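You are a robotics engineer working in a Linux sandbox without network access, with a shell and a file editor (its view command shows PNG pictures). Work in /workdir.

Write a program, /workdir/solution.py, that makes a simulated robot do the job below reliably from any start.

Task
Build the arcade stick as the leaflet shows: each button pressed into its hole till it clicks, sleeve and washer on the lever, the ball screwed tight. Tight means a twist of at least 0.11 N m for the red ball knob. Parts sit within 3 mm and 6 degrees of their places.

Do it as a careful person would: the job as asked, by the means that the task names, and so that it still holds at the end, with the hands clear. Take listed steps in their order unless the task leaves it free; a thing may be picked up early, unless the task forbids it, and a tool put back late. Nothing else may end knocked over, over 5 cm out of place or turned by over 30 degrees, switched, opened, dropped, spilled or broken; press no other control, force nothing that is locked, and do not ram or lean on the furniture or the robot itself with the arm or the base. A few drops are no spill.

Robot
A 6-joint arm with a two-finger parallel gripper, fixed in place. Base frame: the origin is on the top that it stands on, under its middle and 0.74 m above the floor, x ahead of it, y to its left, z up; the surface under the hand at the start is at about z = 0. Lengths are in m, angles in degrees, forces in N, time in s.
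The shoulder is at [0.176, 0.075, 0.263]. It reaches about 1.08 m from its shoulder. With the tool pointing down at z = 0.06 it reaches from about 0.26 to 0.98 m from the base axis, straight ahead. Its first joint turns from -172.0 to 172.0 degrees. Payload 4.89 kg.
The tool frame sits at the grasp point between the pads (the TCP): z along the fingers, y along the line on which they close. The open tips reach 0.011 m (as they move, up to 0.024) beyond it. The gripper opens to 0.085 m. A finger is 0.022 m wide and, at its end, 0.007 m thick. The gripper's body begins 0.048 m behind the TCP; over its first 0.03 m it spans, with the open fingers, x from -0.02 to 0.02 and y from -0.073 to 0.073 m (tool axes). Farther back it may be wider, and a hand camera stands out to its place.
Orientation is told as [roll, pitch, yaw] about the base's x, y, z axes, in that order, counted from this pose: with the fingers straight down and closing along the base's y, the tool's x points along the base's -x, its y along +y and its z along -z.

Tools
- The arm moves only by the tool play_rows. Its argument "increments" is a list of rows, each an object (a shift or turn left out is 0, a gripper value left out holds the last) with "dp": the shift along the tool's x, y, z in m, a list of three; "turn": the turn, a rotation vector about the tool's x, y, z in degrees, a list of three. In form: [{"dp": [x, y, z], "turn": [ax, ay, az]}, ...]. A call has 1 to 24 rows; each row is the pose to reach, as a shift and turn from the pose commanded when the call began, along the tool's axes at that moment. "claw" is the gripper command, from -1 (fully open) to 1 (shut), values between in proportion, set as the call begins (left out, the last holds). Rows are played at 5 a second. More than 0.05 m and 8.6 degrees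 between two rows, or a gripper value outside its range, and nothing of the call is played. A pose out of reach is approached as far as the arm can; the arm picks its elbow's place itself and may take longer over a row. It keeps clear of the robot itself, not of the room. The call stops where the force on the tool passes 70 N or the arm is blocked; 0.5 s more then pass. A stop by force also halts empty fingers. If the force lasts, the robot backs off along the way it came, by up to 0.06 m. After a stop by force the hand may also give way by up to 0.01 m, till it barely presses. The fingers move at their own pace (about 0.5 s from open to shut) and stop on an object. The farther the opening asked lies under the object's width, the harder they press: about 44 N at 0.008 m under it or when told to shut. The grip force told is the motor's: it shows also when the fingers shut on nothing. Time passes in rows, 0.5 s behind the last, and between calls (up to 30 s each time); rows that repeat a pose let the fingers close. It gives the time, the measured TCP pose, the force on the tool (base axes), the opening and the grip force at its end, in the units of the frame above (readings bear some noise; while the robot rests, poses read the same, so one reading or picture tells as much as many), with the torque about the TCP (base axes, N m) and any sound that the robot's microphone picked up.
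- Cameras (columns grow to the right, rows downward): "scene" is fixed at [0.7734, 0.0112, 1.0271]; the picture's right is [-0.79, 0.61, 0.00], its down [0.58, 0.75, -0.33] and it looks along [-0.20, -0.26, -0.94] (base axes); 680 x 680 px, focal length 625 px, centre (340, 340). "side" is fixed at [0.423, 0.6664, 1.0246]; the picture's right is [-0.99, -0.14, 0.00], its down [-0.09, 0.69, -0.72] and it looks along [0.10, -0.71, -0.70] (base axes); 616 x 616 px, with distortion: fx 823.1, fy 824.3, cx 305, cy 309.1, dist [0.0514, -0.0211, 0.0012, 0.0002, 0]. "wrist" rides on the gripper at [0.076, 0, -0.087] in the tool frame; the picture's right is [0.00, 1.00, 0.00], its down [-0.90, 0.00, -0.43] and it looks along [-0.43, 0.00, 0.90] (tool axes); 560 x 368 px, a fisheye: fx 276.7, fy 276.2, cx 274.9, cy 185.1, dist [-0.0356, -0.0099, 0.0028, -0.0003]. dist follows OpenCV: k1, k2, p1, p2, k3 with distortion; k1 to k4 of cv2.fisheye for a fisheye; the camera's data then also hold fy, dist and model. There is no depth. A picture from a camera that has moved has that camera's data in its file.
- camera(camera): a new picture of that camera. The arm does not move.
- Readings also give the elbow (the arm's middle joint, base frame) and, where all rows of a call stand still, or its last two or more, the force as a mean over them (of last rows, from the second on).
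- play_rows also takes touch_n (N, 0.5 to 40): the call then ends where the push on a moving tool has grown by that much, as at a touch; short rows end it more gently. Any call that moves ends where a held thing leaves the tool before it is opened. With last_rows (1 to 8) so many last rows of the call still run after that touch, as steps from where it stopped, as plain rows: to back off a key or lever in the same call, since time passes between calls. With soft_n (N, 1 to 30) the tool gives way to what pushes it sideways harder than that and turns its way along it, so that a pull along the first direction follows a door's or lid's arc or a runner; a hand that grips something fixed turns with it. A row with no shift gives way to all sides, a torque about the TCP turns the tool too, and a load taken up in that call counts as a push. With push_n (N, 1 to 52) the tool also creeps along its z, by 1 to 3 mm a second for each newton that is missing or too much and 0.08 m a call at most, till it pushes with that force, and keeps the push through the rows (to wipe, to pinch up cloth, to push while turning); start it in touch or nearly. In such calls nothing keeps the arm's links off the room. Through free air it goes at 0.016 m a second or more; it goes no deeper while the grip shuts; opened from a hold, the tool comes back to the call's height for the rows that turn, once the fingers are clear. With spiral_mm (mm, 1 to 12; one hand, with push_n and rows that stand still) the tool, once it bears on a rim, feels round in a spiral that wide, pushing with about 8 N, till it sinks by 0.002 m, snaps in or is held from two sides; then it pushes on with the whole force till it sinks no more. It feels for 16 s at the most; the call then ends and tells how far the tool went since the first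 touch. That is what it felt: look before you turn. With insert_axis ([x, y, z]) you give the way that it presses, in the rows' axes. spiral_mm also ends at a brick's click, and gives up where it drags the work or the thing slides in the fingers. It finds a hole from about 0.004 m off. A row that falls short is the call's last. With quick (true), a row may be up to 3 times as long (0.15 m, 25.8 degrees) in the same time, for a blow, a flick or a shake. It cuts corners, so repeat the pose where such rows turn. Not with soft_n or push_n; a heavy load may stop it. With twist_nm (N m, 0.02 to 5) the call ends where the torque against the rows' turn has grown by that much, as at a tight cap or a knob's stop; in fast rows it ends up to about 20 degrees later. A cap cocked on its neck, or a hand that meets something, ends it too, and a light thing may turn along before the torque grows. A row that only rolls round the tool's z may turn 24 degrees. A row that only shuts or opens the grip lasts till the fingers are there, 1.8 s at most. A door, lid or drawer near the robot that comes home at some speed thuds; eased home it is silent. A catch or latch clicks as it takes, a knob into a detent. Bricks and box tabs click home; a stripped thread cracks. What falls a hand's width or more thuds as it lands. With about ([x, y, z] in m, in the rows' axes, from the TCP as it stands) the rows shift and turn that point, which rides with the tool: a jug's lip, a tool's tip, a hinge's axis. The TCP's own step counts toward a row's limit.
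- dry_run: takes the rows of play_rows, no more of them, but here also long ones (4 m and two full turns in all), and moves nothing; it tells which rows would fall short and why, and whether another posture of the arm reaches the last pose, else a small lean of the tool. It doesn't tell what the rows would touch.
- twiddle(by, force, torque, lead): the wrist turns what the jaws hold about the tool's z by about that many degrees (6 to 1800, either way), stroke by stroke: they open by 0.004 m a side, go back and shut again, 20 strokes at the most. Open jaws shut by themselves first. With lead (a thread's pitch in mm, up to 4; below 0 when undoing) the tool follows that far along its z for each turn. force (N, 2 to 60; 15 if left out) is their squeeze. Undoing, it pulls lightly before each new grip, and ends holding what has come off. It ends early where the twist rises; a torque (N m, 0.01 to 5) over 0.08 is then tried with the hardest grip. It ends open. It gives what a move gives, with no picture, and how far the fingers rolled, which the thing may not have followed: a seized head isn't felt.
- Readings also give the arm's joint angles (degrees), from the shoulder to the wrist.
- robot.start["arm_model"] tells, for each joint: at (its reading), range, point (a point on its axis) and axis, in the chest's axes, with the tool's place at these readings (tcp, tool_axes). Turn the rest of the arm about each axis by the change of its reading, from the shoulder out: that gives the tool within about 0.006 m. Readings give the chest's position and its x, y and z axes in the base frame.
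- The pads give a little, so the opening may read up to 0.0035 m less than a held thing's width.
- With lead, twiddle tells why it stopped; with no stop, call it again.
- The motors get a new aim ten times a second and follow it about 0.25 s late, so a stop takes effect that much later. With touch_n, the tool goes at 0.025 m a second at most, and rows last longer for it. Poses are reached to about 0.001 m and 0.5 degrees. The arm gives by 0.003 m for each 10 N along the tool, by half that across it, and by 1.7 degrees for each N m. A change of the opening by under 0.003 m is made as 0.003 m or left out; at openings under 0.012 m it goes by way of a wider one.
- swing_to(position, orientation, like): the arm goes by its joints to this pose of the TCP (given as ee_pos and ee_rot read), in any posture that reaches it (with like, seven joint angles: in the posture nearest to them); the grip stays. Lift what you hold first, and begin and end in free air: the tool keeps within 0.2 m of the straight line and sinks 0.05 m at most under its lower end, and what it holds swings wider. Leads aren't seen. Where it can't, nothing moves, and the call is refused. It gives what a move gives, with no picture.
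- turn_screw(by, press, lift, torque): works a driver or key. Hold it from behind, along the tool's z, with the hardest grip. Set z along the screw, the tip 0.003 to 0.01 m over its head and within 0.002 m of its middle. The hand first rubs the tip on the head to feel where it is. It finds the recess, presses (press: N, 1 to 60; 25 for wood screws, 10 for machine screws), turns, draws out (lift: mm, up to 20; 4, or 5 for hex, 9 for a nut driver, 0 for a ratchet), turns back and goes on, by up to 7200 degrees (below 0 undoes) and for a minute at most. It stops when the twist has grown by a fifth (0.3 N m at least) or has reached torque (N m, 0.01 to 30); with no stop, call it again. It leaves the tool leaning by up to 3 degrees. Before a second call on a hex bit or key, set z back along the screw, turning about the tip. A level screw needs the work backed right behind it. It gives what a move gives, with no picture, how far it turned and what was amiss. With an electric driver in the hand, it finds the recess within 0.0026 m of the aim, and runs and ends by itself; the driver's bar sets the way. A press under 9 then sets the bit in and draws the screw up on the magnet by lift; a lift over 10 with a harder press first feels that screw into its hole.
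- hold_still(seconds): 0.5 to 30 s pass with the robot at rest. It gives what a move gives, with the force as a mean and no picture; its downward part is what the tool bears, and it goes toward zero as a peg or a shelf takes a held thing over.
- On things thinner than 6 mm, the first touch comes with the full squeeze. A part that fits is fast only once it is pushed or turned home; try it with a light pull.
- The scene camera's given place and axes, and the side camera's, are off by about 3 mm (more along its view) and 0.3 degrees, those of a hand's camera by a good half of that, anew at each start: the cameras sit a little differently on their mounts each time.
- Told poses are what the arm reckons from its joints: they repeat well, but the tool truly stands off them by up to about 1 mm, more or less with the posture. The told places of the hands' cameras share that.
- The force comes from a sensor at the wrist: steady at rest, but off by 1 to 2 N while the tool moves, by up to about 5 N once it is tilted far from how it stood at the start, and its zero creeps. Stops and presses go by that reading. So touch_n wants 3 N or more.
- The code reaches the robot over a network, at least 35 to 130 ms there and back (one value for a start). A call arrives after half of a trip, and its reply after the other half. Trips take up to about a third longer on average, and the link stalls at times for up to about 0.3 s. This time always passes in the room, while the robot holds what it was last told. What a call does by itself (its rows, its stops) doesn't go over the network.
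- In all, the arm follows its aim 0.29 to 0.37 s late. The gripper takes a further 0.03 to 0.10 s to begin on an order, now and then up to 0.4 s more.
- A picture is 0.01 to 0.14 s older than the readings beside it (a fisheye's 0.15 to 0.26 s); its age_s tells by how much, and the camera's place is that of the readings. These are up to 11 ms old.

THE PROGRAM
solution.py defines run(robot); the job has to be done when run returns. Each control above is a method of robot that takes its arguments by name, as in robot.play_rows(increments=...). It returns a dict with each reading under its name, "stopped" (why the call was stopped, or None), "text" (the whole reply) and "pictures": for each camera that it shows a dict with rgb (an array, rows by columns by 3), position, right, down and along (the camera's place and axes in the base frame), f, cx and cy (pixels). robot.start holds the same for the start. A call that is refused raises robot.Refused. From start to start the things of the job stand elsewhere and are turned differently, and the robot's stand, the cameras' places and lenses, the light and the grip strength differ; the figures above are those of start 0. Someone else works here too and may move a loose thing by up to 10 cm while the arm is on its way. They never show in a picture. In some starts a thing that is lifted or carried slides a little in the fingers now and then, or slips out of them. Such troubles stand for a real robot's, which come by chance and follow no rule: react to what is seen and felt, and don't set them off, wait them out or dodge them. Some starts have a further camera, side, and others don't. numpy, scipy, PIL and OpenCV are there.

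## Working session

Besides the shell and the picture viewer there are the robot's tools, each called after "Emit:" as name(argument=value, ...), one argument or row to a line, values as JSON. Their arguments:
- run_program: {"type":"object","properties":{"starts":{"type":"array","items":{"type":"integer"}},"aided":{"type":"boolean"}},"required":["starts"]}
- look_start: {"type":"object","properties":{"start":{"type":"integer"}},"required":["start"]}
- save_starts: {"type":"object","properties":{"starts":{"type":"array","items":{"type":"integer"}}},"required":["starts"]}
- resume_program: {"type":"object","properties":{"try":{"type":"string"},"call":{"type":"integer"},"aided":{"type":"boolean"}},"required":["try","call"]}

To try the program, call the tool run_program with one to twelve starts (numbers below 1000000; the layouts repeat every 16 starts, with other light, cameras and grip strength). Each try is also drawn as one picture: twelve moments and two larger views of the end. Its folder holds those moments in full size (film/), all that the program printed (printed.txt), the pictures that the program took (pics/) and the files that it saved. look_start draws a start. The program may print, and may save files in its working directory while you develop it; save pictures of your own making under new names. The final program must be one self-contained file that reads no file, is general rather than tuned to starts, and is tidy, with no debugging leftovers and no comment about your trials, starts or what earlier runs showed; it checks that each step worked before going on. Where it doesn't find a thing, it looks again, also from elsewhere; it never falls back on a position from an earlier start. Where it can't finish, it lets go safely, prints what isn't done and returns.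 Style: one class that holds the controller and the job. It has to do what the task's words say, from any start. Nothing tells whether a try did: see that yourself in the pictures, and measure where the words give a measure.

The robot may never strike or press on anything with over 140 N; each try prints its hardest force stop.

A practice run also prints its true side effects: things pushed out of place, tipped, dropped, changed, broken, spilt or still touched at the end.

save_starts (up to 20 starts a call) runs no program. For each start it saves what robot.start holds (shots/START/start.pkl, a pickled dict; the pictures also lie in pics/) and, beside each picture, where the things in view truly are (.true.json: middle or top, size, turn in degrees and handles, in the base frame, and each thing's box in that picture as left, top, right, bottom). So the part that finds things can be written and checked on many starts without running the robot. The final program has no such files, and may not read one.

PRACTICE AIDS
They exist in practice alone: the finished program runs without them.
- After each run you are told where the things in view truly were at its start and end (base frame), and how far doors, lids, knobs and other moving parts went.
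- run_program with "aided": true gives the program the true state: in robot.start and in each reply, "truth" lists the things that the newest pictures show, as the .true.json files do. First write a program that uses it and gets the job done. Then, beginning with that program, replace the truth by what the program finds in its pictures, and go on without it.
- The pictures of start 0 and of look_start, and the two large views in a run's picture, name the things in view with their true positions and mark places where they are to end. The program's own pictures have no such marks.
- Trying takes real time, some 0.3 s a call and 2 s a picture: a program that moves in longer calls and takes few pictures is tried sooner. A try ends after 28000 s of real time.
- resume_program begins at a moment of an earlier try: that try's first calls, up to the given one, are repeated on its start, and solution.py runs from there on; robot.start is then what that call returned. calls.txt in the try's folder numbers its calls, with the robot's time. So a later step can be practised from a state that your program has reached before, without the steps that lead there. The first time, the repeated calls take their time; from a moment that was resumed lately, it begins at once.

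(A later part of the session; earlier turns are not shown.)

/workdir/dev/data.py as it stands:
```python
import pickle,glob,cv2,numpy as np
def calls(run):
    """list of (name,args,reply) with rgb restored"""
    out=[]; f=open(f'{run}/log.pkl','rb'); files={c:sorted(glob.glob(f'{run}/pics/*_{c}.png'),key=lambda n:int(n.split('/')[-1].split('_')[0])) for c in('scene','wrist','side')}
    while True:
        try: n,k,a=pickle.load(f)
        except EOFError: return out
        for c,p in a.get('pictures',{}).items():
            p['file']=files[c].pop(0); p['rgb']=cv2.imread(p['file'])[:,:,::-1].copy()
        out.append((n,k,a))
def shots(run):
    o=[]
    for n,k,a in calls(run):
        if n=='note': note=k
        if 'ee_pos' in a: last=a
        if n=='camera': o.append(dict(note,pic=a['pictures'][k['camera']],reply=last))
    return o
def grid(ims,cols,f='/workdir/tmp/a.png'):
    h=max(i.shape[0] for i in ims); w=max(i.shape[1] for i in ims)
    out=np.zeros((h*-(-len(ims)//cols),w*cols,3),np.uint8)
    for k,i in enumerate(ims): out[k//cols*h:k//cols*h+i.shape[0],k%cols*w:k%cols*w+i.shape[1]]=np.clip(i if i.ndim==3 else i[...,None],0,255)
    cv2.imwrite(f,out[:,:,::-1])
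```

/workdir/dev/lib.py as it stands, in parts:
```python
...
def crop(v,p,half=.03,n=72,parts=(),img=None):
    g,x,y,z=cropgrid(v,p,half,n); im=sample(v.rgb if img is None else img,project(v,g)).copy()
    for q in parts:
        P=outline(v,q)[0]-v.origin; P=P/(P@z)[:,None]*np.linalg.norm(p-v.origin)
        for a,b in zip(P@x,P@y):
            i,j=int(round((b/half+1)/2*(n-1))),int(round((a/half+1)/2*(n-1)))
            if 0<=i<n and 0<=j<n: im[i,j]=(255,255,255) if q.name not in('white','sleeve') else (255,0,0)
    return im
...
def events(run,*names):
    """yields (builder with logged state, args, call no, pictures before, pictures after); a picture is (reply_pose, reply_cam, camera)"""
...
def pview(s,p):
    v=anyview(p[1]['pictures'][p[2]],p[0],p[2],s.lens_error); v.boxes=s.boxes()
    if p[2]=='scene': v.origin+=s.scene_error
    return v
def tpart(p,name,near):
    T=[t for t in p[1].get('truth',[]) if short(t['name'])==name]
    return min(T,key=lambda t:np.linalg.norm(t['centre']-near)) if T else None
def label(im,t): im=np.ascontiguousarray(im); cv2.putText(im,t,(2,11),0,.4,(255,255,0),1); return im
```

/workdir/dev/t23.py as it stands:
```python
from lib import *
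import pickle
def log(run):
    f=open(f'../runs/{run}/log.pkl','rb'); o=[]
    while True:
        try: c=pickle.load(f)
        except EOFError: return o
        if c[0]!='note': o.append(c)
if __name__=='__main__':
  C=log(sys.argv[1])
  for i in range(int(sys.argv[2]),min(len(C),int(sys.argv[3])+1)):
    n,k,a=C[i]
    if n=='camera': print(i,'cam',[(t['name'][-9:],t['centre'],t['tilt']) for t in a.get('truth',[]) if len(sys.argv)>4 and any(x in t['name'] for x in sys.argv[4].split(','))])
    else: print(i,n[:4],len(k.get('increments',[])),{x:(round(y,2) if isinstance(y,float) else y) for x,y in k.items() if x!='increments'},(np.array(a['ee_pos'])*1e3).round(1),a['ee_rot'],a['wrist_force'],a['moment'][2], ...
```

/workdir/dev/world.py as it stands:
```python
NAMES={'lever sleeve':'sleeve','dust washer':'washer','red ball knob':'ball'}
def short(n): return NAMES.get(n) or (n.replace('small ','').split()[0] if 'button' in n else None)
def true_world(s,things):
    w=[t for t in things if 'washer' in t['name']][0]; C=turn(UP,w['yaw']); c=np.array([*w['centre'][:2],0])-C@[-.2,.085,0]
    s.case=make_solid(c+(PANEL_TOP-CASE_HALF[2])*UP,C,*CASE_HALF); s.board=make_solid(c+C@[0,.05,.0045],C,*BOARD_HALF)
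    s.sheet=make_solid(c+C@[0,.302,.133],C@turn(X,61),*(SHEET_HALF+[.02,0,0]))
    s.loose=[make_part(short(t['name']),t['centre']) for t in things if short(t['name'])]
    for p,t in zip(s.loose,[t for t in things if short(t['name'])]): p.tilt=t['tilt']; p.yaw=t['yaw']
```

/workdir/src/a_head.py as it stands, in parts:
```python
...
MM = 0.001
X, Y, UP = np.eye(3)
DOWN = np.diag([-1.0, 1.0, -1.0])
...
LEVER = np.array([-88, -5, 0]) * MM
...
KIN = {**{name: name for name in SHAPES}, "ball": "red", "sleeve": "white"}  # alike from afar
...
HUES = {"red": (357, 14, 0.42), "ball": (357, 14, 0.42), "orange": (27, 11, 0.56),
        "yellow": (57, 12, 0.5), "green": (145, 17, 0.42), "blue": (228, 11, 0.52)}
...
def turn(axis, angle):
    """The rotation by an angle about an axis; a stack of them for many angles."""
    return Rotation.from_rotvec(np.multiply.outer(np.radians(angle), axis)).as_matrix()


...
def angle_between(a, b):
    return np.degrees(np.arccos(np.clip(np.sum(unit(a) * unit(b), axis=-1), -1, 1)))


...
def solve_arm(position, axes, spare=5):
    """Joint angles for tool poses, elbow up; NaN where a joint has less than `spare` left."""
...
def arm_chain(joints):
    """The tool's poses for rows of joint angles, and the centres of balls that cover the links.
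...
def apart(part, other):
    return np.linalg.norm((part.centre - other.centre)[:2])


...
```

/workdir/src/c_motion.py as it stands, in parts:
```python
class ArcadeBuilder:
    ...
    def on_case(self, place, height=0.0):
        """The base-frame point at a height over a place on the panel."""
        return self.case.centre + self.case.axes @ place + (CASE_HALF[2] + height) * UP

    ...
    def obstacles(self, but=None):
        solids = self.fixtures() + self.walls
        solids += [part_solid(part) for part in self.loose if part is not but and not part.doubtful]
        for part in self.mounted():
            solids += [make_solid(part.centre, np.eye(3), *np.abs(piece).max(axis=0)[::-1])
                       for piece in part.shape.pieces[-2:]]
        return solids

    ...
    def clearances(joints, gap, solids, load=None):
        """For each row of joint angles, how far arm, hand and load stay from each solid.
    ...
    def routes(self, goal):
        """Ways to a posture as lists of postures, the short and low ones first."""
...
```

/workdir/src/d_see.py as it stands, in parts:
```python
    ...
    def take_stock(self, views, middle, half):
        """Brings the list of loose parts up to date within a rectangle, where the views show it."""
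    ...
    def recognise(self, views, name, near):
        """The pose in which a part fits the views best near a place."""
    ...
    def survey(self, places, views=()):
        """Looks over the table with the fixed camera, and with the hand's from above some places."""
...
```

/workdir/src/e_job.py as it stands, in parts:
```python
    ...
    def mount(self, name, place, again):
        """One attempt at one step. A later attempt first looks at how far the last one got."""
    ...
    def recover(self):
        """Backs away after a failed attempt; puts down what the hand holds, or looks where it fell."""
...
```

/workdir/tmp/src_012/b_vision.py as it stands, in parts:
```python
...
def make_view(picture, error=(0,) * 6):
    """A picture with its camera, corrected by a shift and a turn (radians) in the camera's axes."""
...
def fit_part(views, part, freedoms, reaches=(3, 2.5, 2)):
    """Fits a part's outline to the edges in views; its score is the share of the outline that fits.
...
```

```bash
cd /workdir
cat > dev/tr.sh <<'E'
#!/bin/bash
grep -v "track_load\|track_case\|twist\|recover() ->\|^Step\|mount(.*!!" /workdir/runs/$1/trace.txt | sed 's/  */ /g; s/survey(\[\[[^>]*\]\])/survey(..)/' | cut -c1-${2:-150}
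E
chmod +x dev/tr.sh; dev/tr.sh 013_start7 | sed -n 3,14p; echo; dev/tr.sh 013_start4 | sed -n 3,13p; echo;  dev/tr.sh 013_start9 | grep -A16 -m1 "inspect(<washer"; grep -h "pull\|twist" runs/013*/trace.txt | awk '/pull/{print ""; print; next}{printf "%s ", $4}'
```

```text
 #19-24 inspect(<white [ 602.2 -379. 25. ] t0 s0.78>) -> <white [ 603. -372.4 25. ] t0 s0.82> 
 #24-29 inspect(<white [ 797.2 -419. 16. ] t0 s0.56>) -> <sleeve [ 794. -421. 7.2] t91 s0.70> 
 #29-29 pick(<sleeve [ 794. -421. 7.2] t91 s0.70>) !! it cannot be grasped there
 in place 0.24218850210436485 0.11578527 [-0.0021 -0.0015 0.0009]
 #31-35 sight_in_place(sleeve) -> [None,None] 
 #35-40 inspect(<white [ 603. -372.4 25. ] t0 s0.82>) -> <white [ 602.9 -372.3 25. ] t0 s0.78> 
 #40-44 inspect(<sleeve [ 794. -421. 7.2] t91 s0.70>) -> <sleeve [ 794.2 -422. 6.9] t93 s0.78> 
 #44-51 pick(<sleeve [ 794.2 -422. 6.9] t93 s0.78>) !! the fingers met something
 in place 0.2086424532927561 0.08879364 [0.0011 0.0008 0.0062]
 #53-57 sight_in_place(sleeve) -> [None,None] 
 #57-62 inspect(<white [ 602.9 -372.3 25. ] t0 s0.78>) -> <white [ 603.1 -372.8 25. ] t0 s0.80> 
 #62-67 inspect(<sleeve [ 794.2 -422. 6.9] t93 s0.78>) -> <sleeve [ 794.5 -421.5 7.4] t90 s0.73> 

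 #21-25 inspect(<white [ 94.6 -402. 25. ] t0 s0.71>) -> <white [ 96. -401.1 25. ] t0 s0.85> 
 #25-30 inspect(<white [ 109. -744.5 25. ] t0 s0.43>) -> <sleeve [ 110.1 -740.9 20.5] t0 s0.75> 
 #30-37 pick(<sleeve [ 110.1 -740.9 20.5] t0 s0.75>) -> True load [-0.1 -0.1 22.7] 0 gap 0.0139
 #42-46 survey(..) -> None [<red [ 426.3 -405.5 16. ] t0 s0.93>,<red [ 287.3 -798.4 25. ] t0 s0.92>,<red [ 273.5 -323.4 25. ] t0 s0.89>,<blue [ 210. -
 in place 0.18936840360520651 0.03635893 [-0.0024 0.0002 0.0091]
 #46-50 sight_in_place(sleeve) -> [None,None] 
 #50-54 inspect(<white [ 93.7 -398.9 25. ] t0 s0.85>) -> <white [ 96.2 -400.8 25. ] t0 s0.84> 
 #54-59 inspect(<white [ 129.8 -793.8 25. ] t0 s0.73>) -> <sleeve [ 128.8 -795.7 17.2] t88 s0.77> 
 #59-59 pick(<sleeve [ 128.8 -795.7 17.2] t88 s0.77>) !! it cannot be grasped there
 in place 0.18462192793888604 0.031442054 [-0.0017 -0.0014 0.0078]
 #61-66 sight_in_place(sleeve) -> [None,None] 

 #227-231 inspect(<washer [ 341.7 -248.3 10.2] t0 s0.84>) -> <washer [ 339.8 -249.3 18.2] t0 s0.79> 
 #231-238 pick(<washer [ 339.8 -249.3 18.2] t0 s0.79>) -> True load [-0.4 0.3 17.1] 0 gap 0.0381
 #243-247 survey(..) -> None [<white [ -91.1 -181.3 16. ] t0 s0.43>,<red [ 328.7 -880.4 16. ] t0 s0.95>,<red [ 99.6 -671.9 16. ] t0 s0.94>,<red [ 403.
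 in place 0.1764886647448921 0.15873966 [0.0004 0.0002 0.0157]
 #247-251 sight_in_place(washer) -> [None,None] 
 #251-256 inspect(<washer [ 165.9 -379.7 65.2] t0 s0.31>) -> None 
 #256-261 inspect(<washer [ 166.1 -337.2 65.2] t0 s0.28>) -> None 
 #261-262 survey([]) -> None [<white [ -91.1 -181.3 16. ] t0 s0.43>,<yellow [ -0.9 -229. 16. ] t0 s0.94>,<white [ 337.5 -580.5 80. ] t0 s0.26>,<blue [
 #262-274 survey(..) -> None [<red [ 332.3 -879. 16. ] t0 s0.93>,<red [ 100.2 -671.1 16. ] t0 s0.92>,<red [ 403.4 -329.2 25. ] t0 s0.90>,<blue [ 182.5
 #274-279 inspect(<washer [ 165.8 -381.2 65.2] t0 s0.28>) -> None 
 #279-284 inspect(<washer [ 165.8 -338.7 65.2] t0 s0.26>) -> None 
 #284-306 survey(..) -> None [<red [ 329.8 -879.6 16. ] t0 s0.93>,<red [ 403.4 -332.3 25. ] t0 s0.88>,<red [ 100.2 -669.2 16. ] t0 s0.87>,<blue [ 423.
 #306-311 inspect(<washer [ 163.3 -384.3 65.2] t0 s0.20>) -> None 
 #311-316 inspect(<washer [ 165.9 -336.8 65.2] t0 s0.25>) -> None 
 in place 0.17949256400926547 0.18336156 [-0.0005 0. 0.014 ]
 #318-323 sight_in_place(washer) -> [None,None] 
 #323-324 survey([]) -> None [<red [ 403.4 -332.3 25. ] t0 s0.88>,<blue [ 423.7 -174.8 25. ] t0 s0.91>,<green [ 243.7 -134.5 25. ] t0 s0.82>,<orange [

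      pull 8.32 300 [0. 0. 0.]
0.0200 0.0200 0.0300 0.0300 0.0300 0.0300 0.0000 0.1500 0.1300 0.2300 0.4300 
      pull 7.829999999999999 297.1 [0. 0. 0.]
0.0200 0.0100 0.0200 0.0100 0.0300 0.0300 -0.1600 0.1800 0.1900 0.1800 0.2400 
      pull 8.450000000000001 296.3 [0. 0. 0.]
0.0000 0.0100 0.0100 0.0100 0.0000 0.0100 -0.1800 0.1900 0.2000 0.3300 
```

```bash
cd /workdir; dev/tr.sh 013_start8 | grep -B22 -m1 "mount(sleeve)"; echo; dev/tr.sh 013_start13 | grep -A14 -m1 "mount(sleeve)"
```

```text
 #101-106 inspect(<white [ 691.6 -237.1 80. ] t0 s0.65>) -> <sleeve [ 690.6 -232.9 71.5] t93 s0.49> 
 #106-113 pick(<sleeve [ 690.6 -232.9 71.5] t93 s0.49>) -> True load [-2.5 0. 28.2] -42 gap 0.0143
 #113-121 set_down() -> None 
 #121-126 inspect(<sleeve [673.6 0.1 12.2] t0 s2.00>) -> <sleeve [673. -0. 11.5] t0 s0.64> 
 #126-133 pick(<sleeve [673. -0. 11.5] t0 s0.64>) -> True load [ 0.4 0. 22.1] 0 gap 0.0136
 #133-139 insert([-0.088 -0.005 0. ]) -> True ('<sleeve [ 688.2 -199.8 77.7] t0 s0.00>', array([ 2.6, -1.9, 1.6]))
 in place 0.4171647064694428 0.7657534 [ 0.0003 -0.0007 0.0033]
 #141-145 sight_in_place(sleeve) -> [<sleeve [ 688.2 -200.4 78.8] t0 s0.42>,0.0033] 
 in place 0.4359181663414866 0.72530913 [-0.0002 -0.0008 0.0032]
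 #146-150 sight_in_place(sleeve) -> [<sleeve [ 688.4 -200.3 78.7] t0 s0.44>,0.0032] 
 #150-159 pick(<sleeve [ 688.4 -200.3 78.7] t0 s0.44>) -> True load [ 0.4 0. 22.4] 0 gap 0.0139
 #159-168 insert([-0.088 -0.005 0. ]) -> True ('<sleeve [ 688.1 -200.5 78.5] t0 s0.00>', array([-0.4, -1. , 0.5]))
 in place 0.36011876345027644 0.693228 [0.0001 0.0002 0.0026]
 #170-174 sight_in_place(sleeve) -> [<sleeve [ 687.9 -199.8 78.1] t0 s0.36>,0.0026] 
 in place 0.3541820061403879 0.7026166 [ 0.0002 -0.0005 0.0009]
 #176-180 sight_in_place(sleeve) -> [<sleeve [ 688.6 -199.9 76.4] t0 s0.35>,0.0009] 
 in place 0.35099472926615793 0.6926823 [0.0008 0.0002 0.0024]
 #180-184 sight_in_place(sleeve) -> [<sleeve [ 688.3 -199.9 77.9] t0 s0.35>,0.0024] 
 in place 0.3808973250499811 0.63507485 [ 0.0003 -0.0006 0.001 ]
 #186-190 sight_in_place(sleeve) -> [<sleeve [ 688.6 -199.7 76.5] t0 s0.38>,0.0010] 
 in place 0.3568097143223699 0.7399441 [0.0006 0.0002 0.0009]
 #190-194 sight_in_place(sleeve) -> [<sleeve [ 688.5 -199.7 76.4] t0 s0.36>,0.0009] 
 #186-194 mount(sleeve) -> None ==== t=330

 #91-128 mount(sleeve) -> None ==== t=250
 #128-133 inspect(<washer [ 797.5 -189.2 10.2] t0 s0.78>) -> <washer [ 799.7 -190.2 18.2] t0 s0.49> 
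 #133-135 pick(<washer [ 799.7 -190.2 18.2] t0 s0.49>) !! it has moved
 in place 0.187830365344643 0.14334382 [0.0001 0.0006 0.0123]
 #137-141 sight_in_place(washer) -> [None,None] 
 #141-146 inspect(<washer [ 799.7 -190.2 18.2] t0 s0.49>) -> None 
 #146-147 survey([]) -> None [<white [ 272.2 -449.4 16. ] t0 s0.22>,<yellow [ 517. -302.5 25. ] t0 s0.85>,<green [ 364.7 -231.9 25. ] t0 s0.87>,<red [
 #147-159 survey(..) -> None [<white [ 272.2 -449.4 16. ] t0 s0.22>,<red [ 800.4 -111.9 25. ] t0 s0.93>,<red [ 304.9 -207. 25. ] t0 s0.91>,<red [278.3
 #159-164 inspect(<washer [ 800. -189.4 10.2] t0 s0.72>) -> <washer [ 800. -190.6 18.2] t0 s0.60> 
 #164-173 pick(<washer [ 800. -190.6 18.2] t0 s0.60>) -> True load [ 0.4 0.3 18.1] 0 gap 0.038
 #178-182 survey(..) -> None [<white [ 272.2 -449.4 16. ] t0 s0.22>,<red [ 304.9 -207. 25. ] t0 s0.91>,<red [278.3 -34.3 16. ] t0 s0.79>,<blue [403.8 
 in place 0.17901861837968974 0.355249 [0.0007 0.0004 0.0137]
 #182-186 sight_in_place(washer) -> [None,None] 
 #186-191 inspect(<washer [ 701.7 -125.6 65.2] t0 s0.50>) -> <washer [ 703.3 -126.5 65.2] t0 s0.77> 
 #191-200 pick(<washer [ 703.3 -126.5 65.2] t0 s0.77>) -> True load [ 0.1 0.2 21.8] 0 gap 0.038
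```

```bash
cd /workdir/dev; python3 t23.py 013_start7 45 53 sleeve; python3 t23.py 013_start7 69 75 sleeve;  python3 t23.py 013_start8 143 145 sleeve; python3 t23.py 013_start13 192 200 washer; cat > t28.py <<'E'
from lib import *
# show crops of pictures at given calls: run:call:name
ims=[]
for spec in sys.argv[1:]:
    run,ns,name=spec.split(':'); C=[c for c in calls('../runs/'+run) if c[0]!='note']
    for n in map(int,ns.split(',')):
        while C[n][0]!='camera': n+=1
        pic=list(C[n][2]['pictures'].values())[0]; v=make_view(pic); v.rgb=pic['rgb'].astype(np.float32); t=[t for t in C[n][2]['truth'] if name in t['name']][0]
        ims.append(label(crop(v,np.array(t['centre']),.06,300),f'{run[4:]} {n}'))
grid(ims,4)
E
python3 t28.py 013_start7:41,44,46:sleeve 013_start4:56:sleeve 013_start13:130,133,135,143,146:washer 013_start9:245,249:washer 013_start8:145:sleeve
```

```text
45 play 17 {'claw': np.float64(0.41)} [ 793.3 -404.4   64.4] [-0.9, 17.5, 90.8] [-0.9, -0.3, 0.4] 0.06 0.0253  
46 cam [('er sleeve', [0.794, -0.422, 0.007], 90)]
47 play 2 {} [ 793.8 -407.9   50.6] [-0.9, 17.5, 90.8] [-0.7, 0.3, 1.3] 0.04 0.0253  
48 play 1 {} [ 792.6 -408.1   51.7] [-0.9, 17.5, 90.3] [-0.4, -0.2, 0.6] 0.03 0.0253  
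49 play 1 {} [ 793.8 -407.8   50.8] [-0.9, 17.5, 90.3] [-0.6, -0.5, 0.6] 0.03 0.0253  
50 play 1 {} [ 792.9 -408.3   50.6] [-0.4, 17.2, 90.9] [-0.8, -0.2, 0.5] 0.04 0.0253  
51 play 6 {'touch_n': 6} [ 793.  -412.9   35.1] [-0.4, 17.2, 90.8] [-0.5, -0.4, 1.5] 0.02 0.0253  stopped in row 6: the force on the tool changed by as much as was aske
52 hold 0 {'seconds': 0.5} [ 793.  -412.9   35.1] [-0.4, 17.3, 90.8] [-0.8, -0.5, 0.5] 0.04 0.0253  
53 play 8 {'touch_n': 7} [ 792.6 -403.8   73.3] [-0.5, 17.3, 90.8] [-0.6, -0.4, 0.0] 0.02 0.0253  
69 cam [('er sleeve', [0.794, -0.422, 0.007], 90)]
70 play 2 {} [ 794.1 -410.    51.7] [0.5, -12.7, -89.7] [-0.6, 0.1, 1.0] 0.03 0.0253  
71 play 6 {'touch_n': 6} [ 794.2 -413.6   34.7] [0.4, -12.7, -89.7] [-1.0, 0.0, 1.8] 0.04 0.0253  stopped in row 6: the force on the tool changed by as much as was aske
72 hold 0 {'seconds': 0.5} [ 794.2 -413.6   34.8] [0.5, -12.7, -89.7] [-0.8, -0.1, 0.8] 0.04 0.0253  
73 play 8 {'touch_n': 7} [ 793.9 -407.3   74. ] [0.5, -12.7, -89.7] [-0.1, -0.6, 0.1] 0.0 0.0253  
74 play 8 {'claw': -0.41} [ 686.9 -202.1  162.2] [-0.2, -13.9, -89.8] [-0.1, -0.5, 0.4] 0.01 0.0601  
75 cam [('er sleeve', [0.794, -0.422, 0.007], 90)]
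143 cam [('er sleeve', [0.688, -0.2, 0.076], 180)]
144 play 19 {'claw': -0.41} [ 690.8 -195.   161.7] [3.9, -13.7, 119.6] [-0.5, -0.2, 0.0] -0.02 0.0595  
145 cam [('er sleeve', [0.688, -0.2, 0.076], 180)]
192 play 6 {'claw': np.float64(-0.15)} [ 703.5 -125.9  124. ] [0.3, -0.4, -59.7] [-0.6, 0.1, -0.4] 0.0 0.0487  
193 cam [('st washer', [0.703, -0.126, 0.065], 0)]
194 play 2 {} [ 703.1 -126.   110.1] [0.0, 0.1, -59.7] [-0.4, -0.1, 0.3] 0.03 0.0487  
195 play 6 {'touch_n': 6} [ 703.5 -125.9   88. ] [0.0, 0.1, -59.7] [0.2, 0.1, 0.3] 0.02 0.0487  
196 play 1 {'claw': 0.01} [ 703.5 -125.9   88. ] [0.0, 0.1, -59.7] [-0.1, 0.2, -0.1] 0.02 0.0416  
197 play 7 {'touch_n': 3} [ 703.4 -125.8   86.1] [0.0, 0.0, -59.7] [-0.9, 0.4, 2.2] 0.01 0.0416  
198 play 1 {'claw': 0.25} [ 703.7 -125.9   87. ] [0.0, 0.0, -59.7] [-0.9, 0.3, 4.4] 0.05 0.038  
199 play 6 {} [ 703.5 -125.7  126.5] [0.1, 0.0, -59.7] [-0.4, -0.2, -0.4] -0.01 0.038  
200 cam [('st washer', [0.704, -0.126, 0.105], 0)]
```

View /workdir/tmp/a.png

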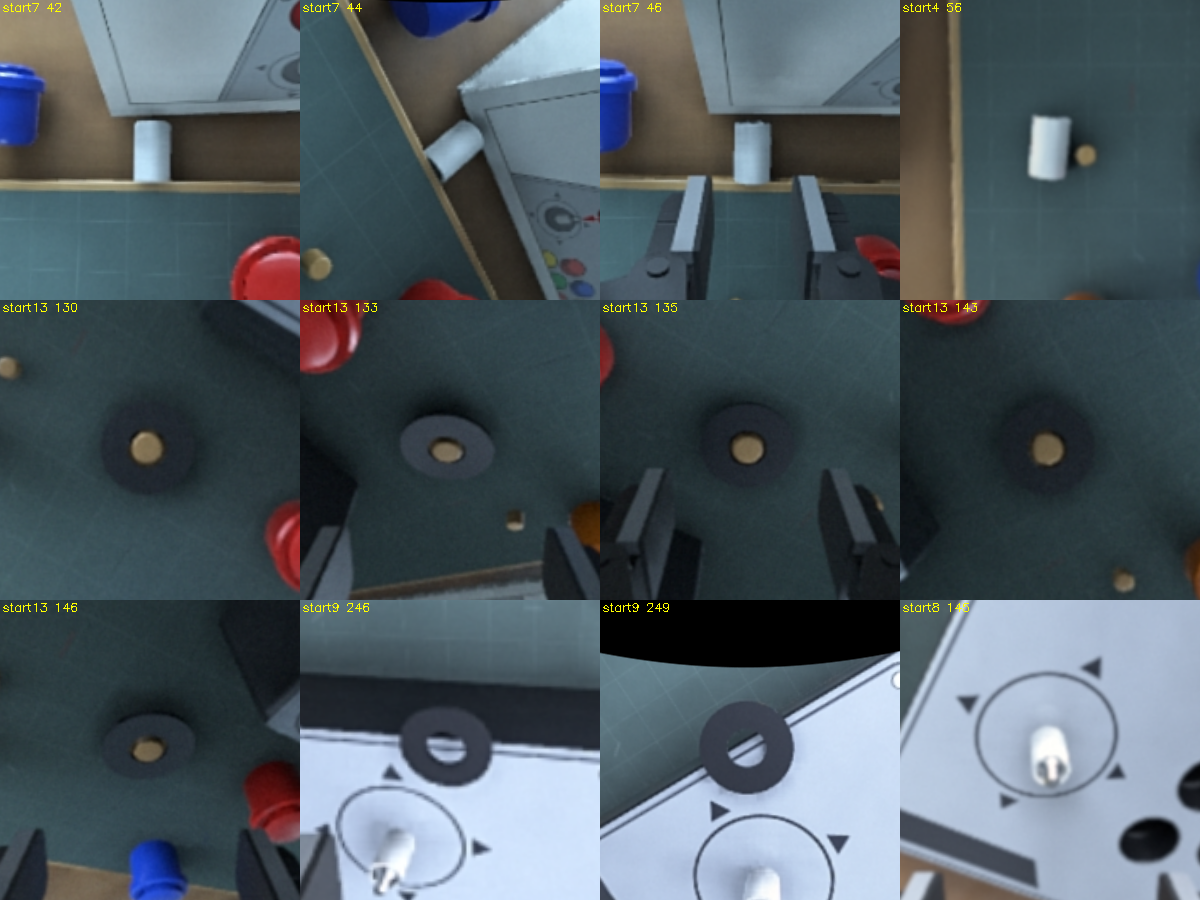

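```bash
cd /workdir
grep -n -m3 -B3 "no place" runs/013_start9/trace.txt | cut -c1-130; cd dev; cat > t29.py <<'E'
from lib import *
for s,a,n,B,A in list(events('013_start9','sight_in_place'))[-1:]:
    print(n,s.position,s.joints,s.gap,angle_between(s.axes[:,2],-UP))
    goal=solve_arm(s.on_case(LEVER,.1),turn(UP,-70)@DOWN); S=s.obstacles()
    print(len(S),(s.clearances(s.joints[None],.06,S)*1e3).round())
    for r in s.routes(goal):
        path=np.vstack([np.linspace(a,b,int(np.abs(b-a).max()/1.5)+2) for a,b in zip(r,r[1:])]); room=s.clearances(path,.06,S)
        places=arm_chain(path)[0]; needed=.022
        for end in (0,-1): needed=np.minimum(needed,room[end]-.3*np.abs(room[end])+.15*np.linalg.norm(places-places[end],axis=1,keepdims=True))
        i,j=np.unravel_index(np.argmin(room-needed),room.shape); print(len(r),i,len(path),j,round(room[i,j]*1e3,1),round(needed[i,j]*1e3,1))
E
python3 t29.py
cat > t30.py <<'E'
from lib import *
import glob
for run in sys.argv[1:]:
    ev=list(events(run,'inspect','pick'))
    for s,a,n,B,A in ev:
        g=a[0]
        if KIN[g.name] in HUES or len(A)<2: continue
        if s.event=='pick':
            if np.linalg.norm(np.array(A[0][0]['ee_pos'])-g.centre)<.075: print(run,n,'   pick',g.name,'%.2f -> %.2f'%(g.score,fit_part([pview(s,A[0])],g,np.eye(6)[:2]*2*MM,(4,3,2)).score))
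            continue
        V=[pview(s,p) for p in A[:2]]; s.loose=[p for p in s.loose if apart(p,g)>1e-6]; s.take_stock(V[:1],g.centre,(.05,.05))
        near=[p for p in s.loose if p.name==KIN[g.name] and apart(p,g)<.024]; h=min(near or [g],key=lambda p:apart(p,g))
        names=['sleeve'] if KIN[g.name]=='white' else ['washer']; t=tpart(A[0],'white',g.centre)
        if t and np.linalg.norm((t['centre']-g.centre)[:2])<.03: continue
        f=s.recognise(V,names[0],h.centre); t=tpart(A[0],f.name,f.centre); e=np.linalg.norm(t['centre']-f.centre)*1e3 if t else 999
        print(run,n,'TRUE ' if e<25 else 'false',f.name,'guess %.2f near %.2f fit %.2f err %.1f z %.0f'%(g.score,h.score if near else 0,f.score,e,f.centre[2]*1e3),flush=True)
E
(timeout 560 python3 t30.py 013_start{21,8,13} > ../tmp/o1.txt & timeout 560 python3 t30.py 013_start{9,4} 012_start{2,3,15,9,13} > ../tmp/o2.txt; wait); cat ../tmp/o[12].txt | grep false | sort -k10 -n -r | head -8;  cat ../tmp/o[12].txt | grep TRUE | sort -k10 -n | head -16; cat ../tmp/o[12].txt | grep pick | sort -k7 -n | head -8; cat ../tmp/o[12].txt | grep TRUE | sort -k12 -n -r | head -4
```

```text
122-  #384-396 survey([[-0.2500,0.0700],[-0.2500,-0.2000],[0.2500,-0.2000],[0.2500,0.0700],[0,0.1000]]) -> None [<red [ 331.6 -881
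123-  #396-401 inspect(<washer [ 165.6 -381.9   65.2] t0 s0.27>) -> None 
124-  #401-406 inspect(<washer [ 270.8 -474.2   65.2] t0 s0.21>) -> None 
125:One look is left out: there is no place to look from.
126:One look is left out: there is no place to look from.
127:One look is left out: there is no place to look from.
415 [0.3105 0.0848 0.21  ] [ -1.8 -20.4 141.  110.9  99.9 -60.9] 0.0605 13.85011694163797
27 [[187. 144.  81. 106. 379. 259. 370. 391. 424. 343. 350. 768.  21. 309. 898. 729. 403. 838. 279. 435. 629. 742. 245. 281. 566. 547. 549.  76.]]
2 15 55 12 -5.7 22.0
4 17 59 12 -5.7 22.0
4 17 59 12 -5.7 22.0
4 17 59 12 -6.3 22.0
4 19 65 12 -10.7 22.0
4 29 77 12 -26.1 22.0
4 40 93 12 -39.8 22.0
5 10 60 12 6.9 22.0
5 6 84 12 22.0 22.0
5 15 80 12 -3.3 22.0
5 10 60 12 6.9 22.0
5 6 84 12 22.0 22.0
5 15 80 12 -3.3 22.0
5 16 76 12 2.6 22.0
5 8 97 12 20.7 21.8
5 21 91 12 -10.6 22.0
013_start8 121 false sleeve guess 2.00 near 0.27 fit 0.64 err 999.0 z 12
012_start2 503 false sleeve guess 0.31 near 0.00 fit 0.35 err 238.7 z 10
013_start21 62 false sleeve guess 0.56 near 0.00 fit 0.32 err 572.4 z 6
013_start21 88 false sleeve guess 0.51 near 0.32 fit 0.29 err 212.0 z 72
013_start8 61 false sleeve guess 0.39 near 0.35 fit 0.28 err 164.4 z 71
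013_start13 64 false sleeve guess 0.29 near 0.00 fit 0.27 err 147.3 z 70
013_start21 72 false sleeve guess 0.21 near 0.00 fit 0.24 err 775.6 z 5
013_start9 401 false washer guess 0.21 near 0.00 fit 0.22 err 169.7 z 65
013_start13 141 TRUE  washer guess 0.49 near 0.65 fit 0.37 err 0.9 z 18
012_start13 433 TRUE  washer guess 0.78 near 0.85 fit 0.47 err 0.5 z 18
013_start13 128 TRUE  washer guess 0.78 near 0.74 fit 0.49 err 0.4 z 18
013_start8 101 TRUE  sleeve guess 0.65 near 0.65 fit 0.49 err 0.8 z 72
013_start9 203 TRUE  sleeve guess 2.00 near 0.38 fit 0.57 err 1.0 z 20
013_start8 194 TRUE  washer guess 0.83 near 0.87 fit 0.59 err 0.4 z 18
012_start15 456 TRUE  washer guess 0.88 near 0.89 fit 0.60 err 1.5 z 18
013_start13 105 TRUE  sleeve guess 0.56 near 0.40 fit 0.60 err 0.9 z 76
013_start13 159 TRUE  washer guess 0.72 near 0.85 fit 0.60 err 0.6 z 18
012_start2 553 TRUE  washer guess 0.67 near 0.86 fit 0.61 err 0.9 z 18
012_start3 474 TRUE  washer guess 0.82 near 0.88 fit 0.62 err 1.1 z 18
013_start9 183 TRUE  sleeve guess 0.60 near 0.59 fit 0.63 err 1.8 z 13
013_start9 132 TRUE  sleeve guess 2.00 near 0.70 fit 0.64 err 0.8 z 16
013_start21 179 TRUE  washer guess 0.78 near 0.88 fit 0.65 err 0.4 z 18
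013_start9 24 TRUE  sleeve guess 0.42 near 0.28 fit 0.66 err 1.1 z 20
012_start9 433 TRUE  washer guess 0.82 near 0.87 fit 0.67 err 0.7 z 18
013_start13 133    pick washer 0.49 -> 0.28
013_start13 164    pick washer 0.60 -> 0.46
013_start8 150    pick sleeve 0.44 -> 0.49
012_start13 438    pick washer 0.47 -> 0.50
013_start8 126    pick sleeve 0.64 -> 0.52
013_start8 199    pick washer 0.59 -> 0.56
013_start9 208    pick sleeve 0.57 -> 0.61
013_start21 136    pick sleeve 0.81 -> 0.62
013_start9 183 TRUE  sleeve guess 0.60 near 0.59 fit 0.63 err 1.8 z 13
013_start4 54 TRUE  sleeve guess 0.73 near 0.71 fit 0.77 err 1.7 z 17
013_start9 83 TRUE  sleeve guess 0.80 near 0.63 fit 0.76 err 1.6 z 8
013_start9 68 TRUE  sleeve guess 0.81 near 0.66 fit 0.80 err 1.5 z 8
```

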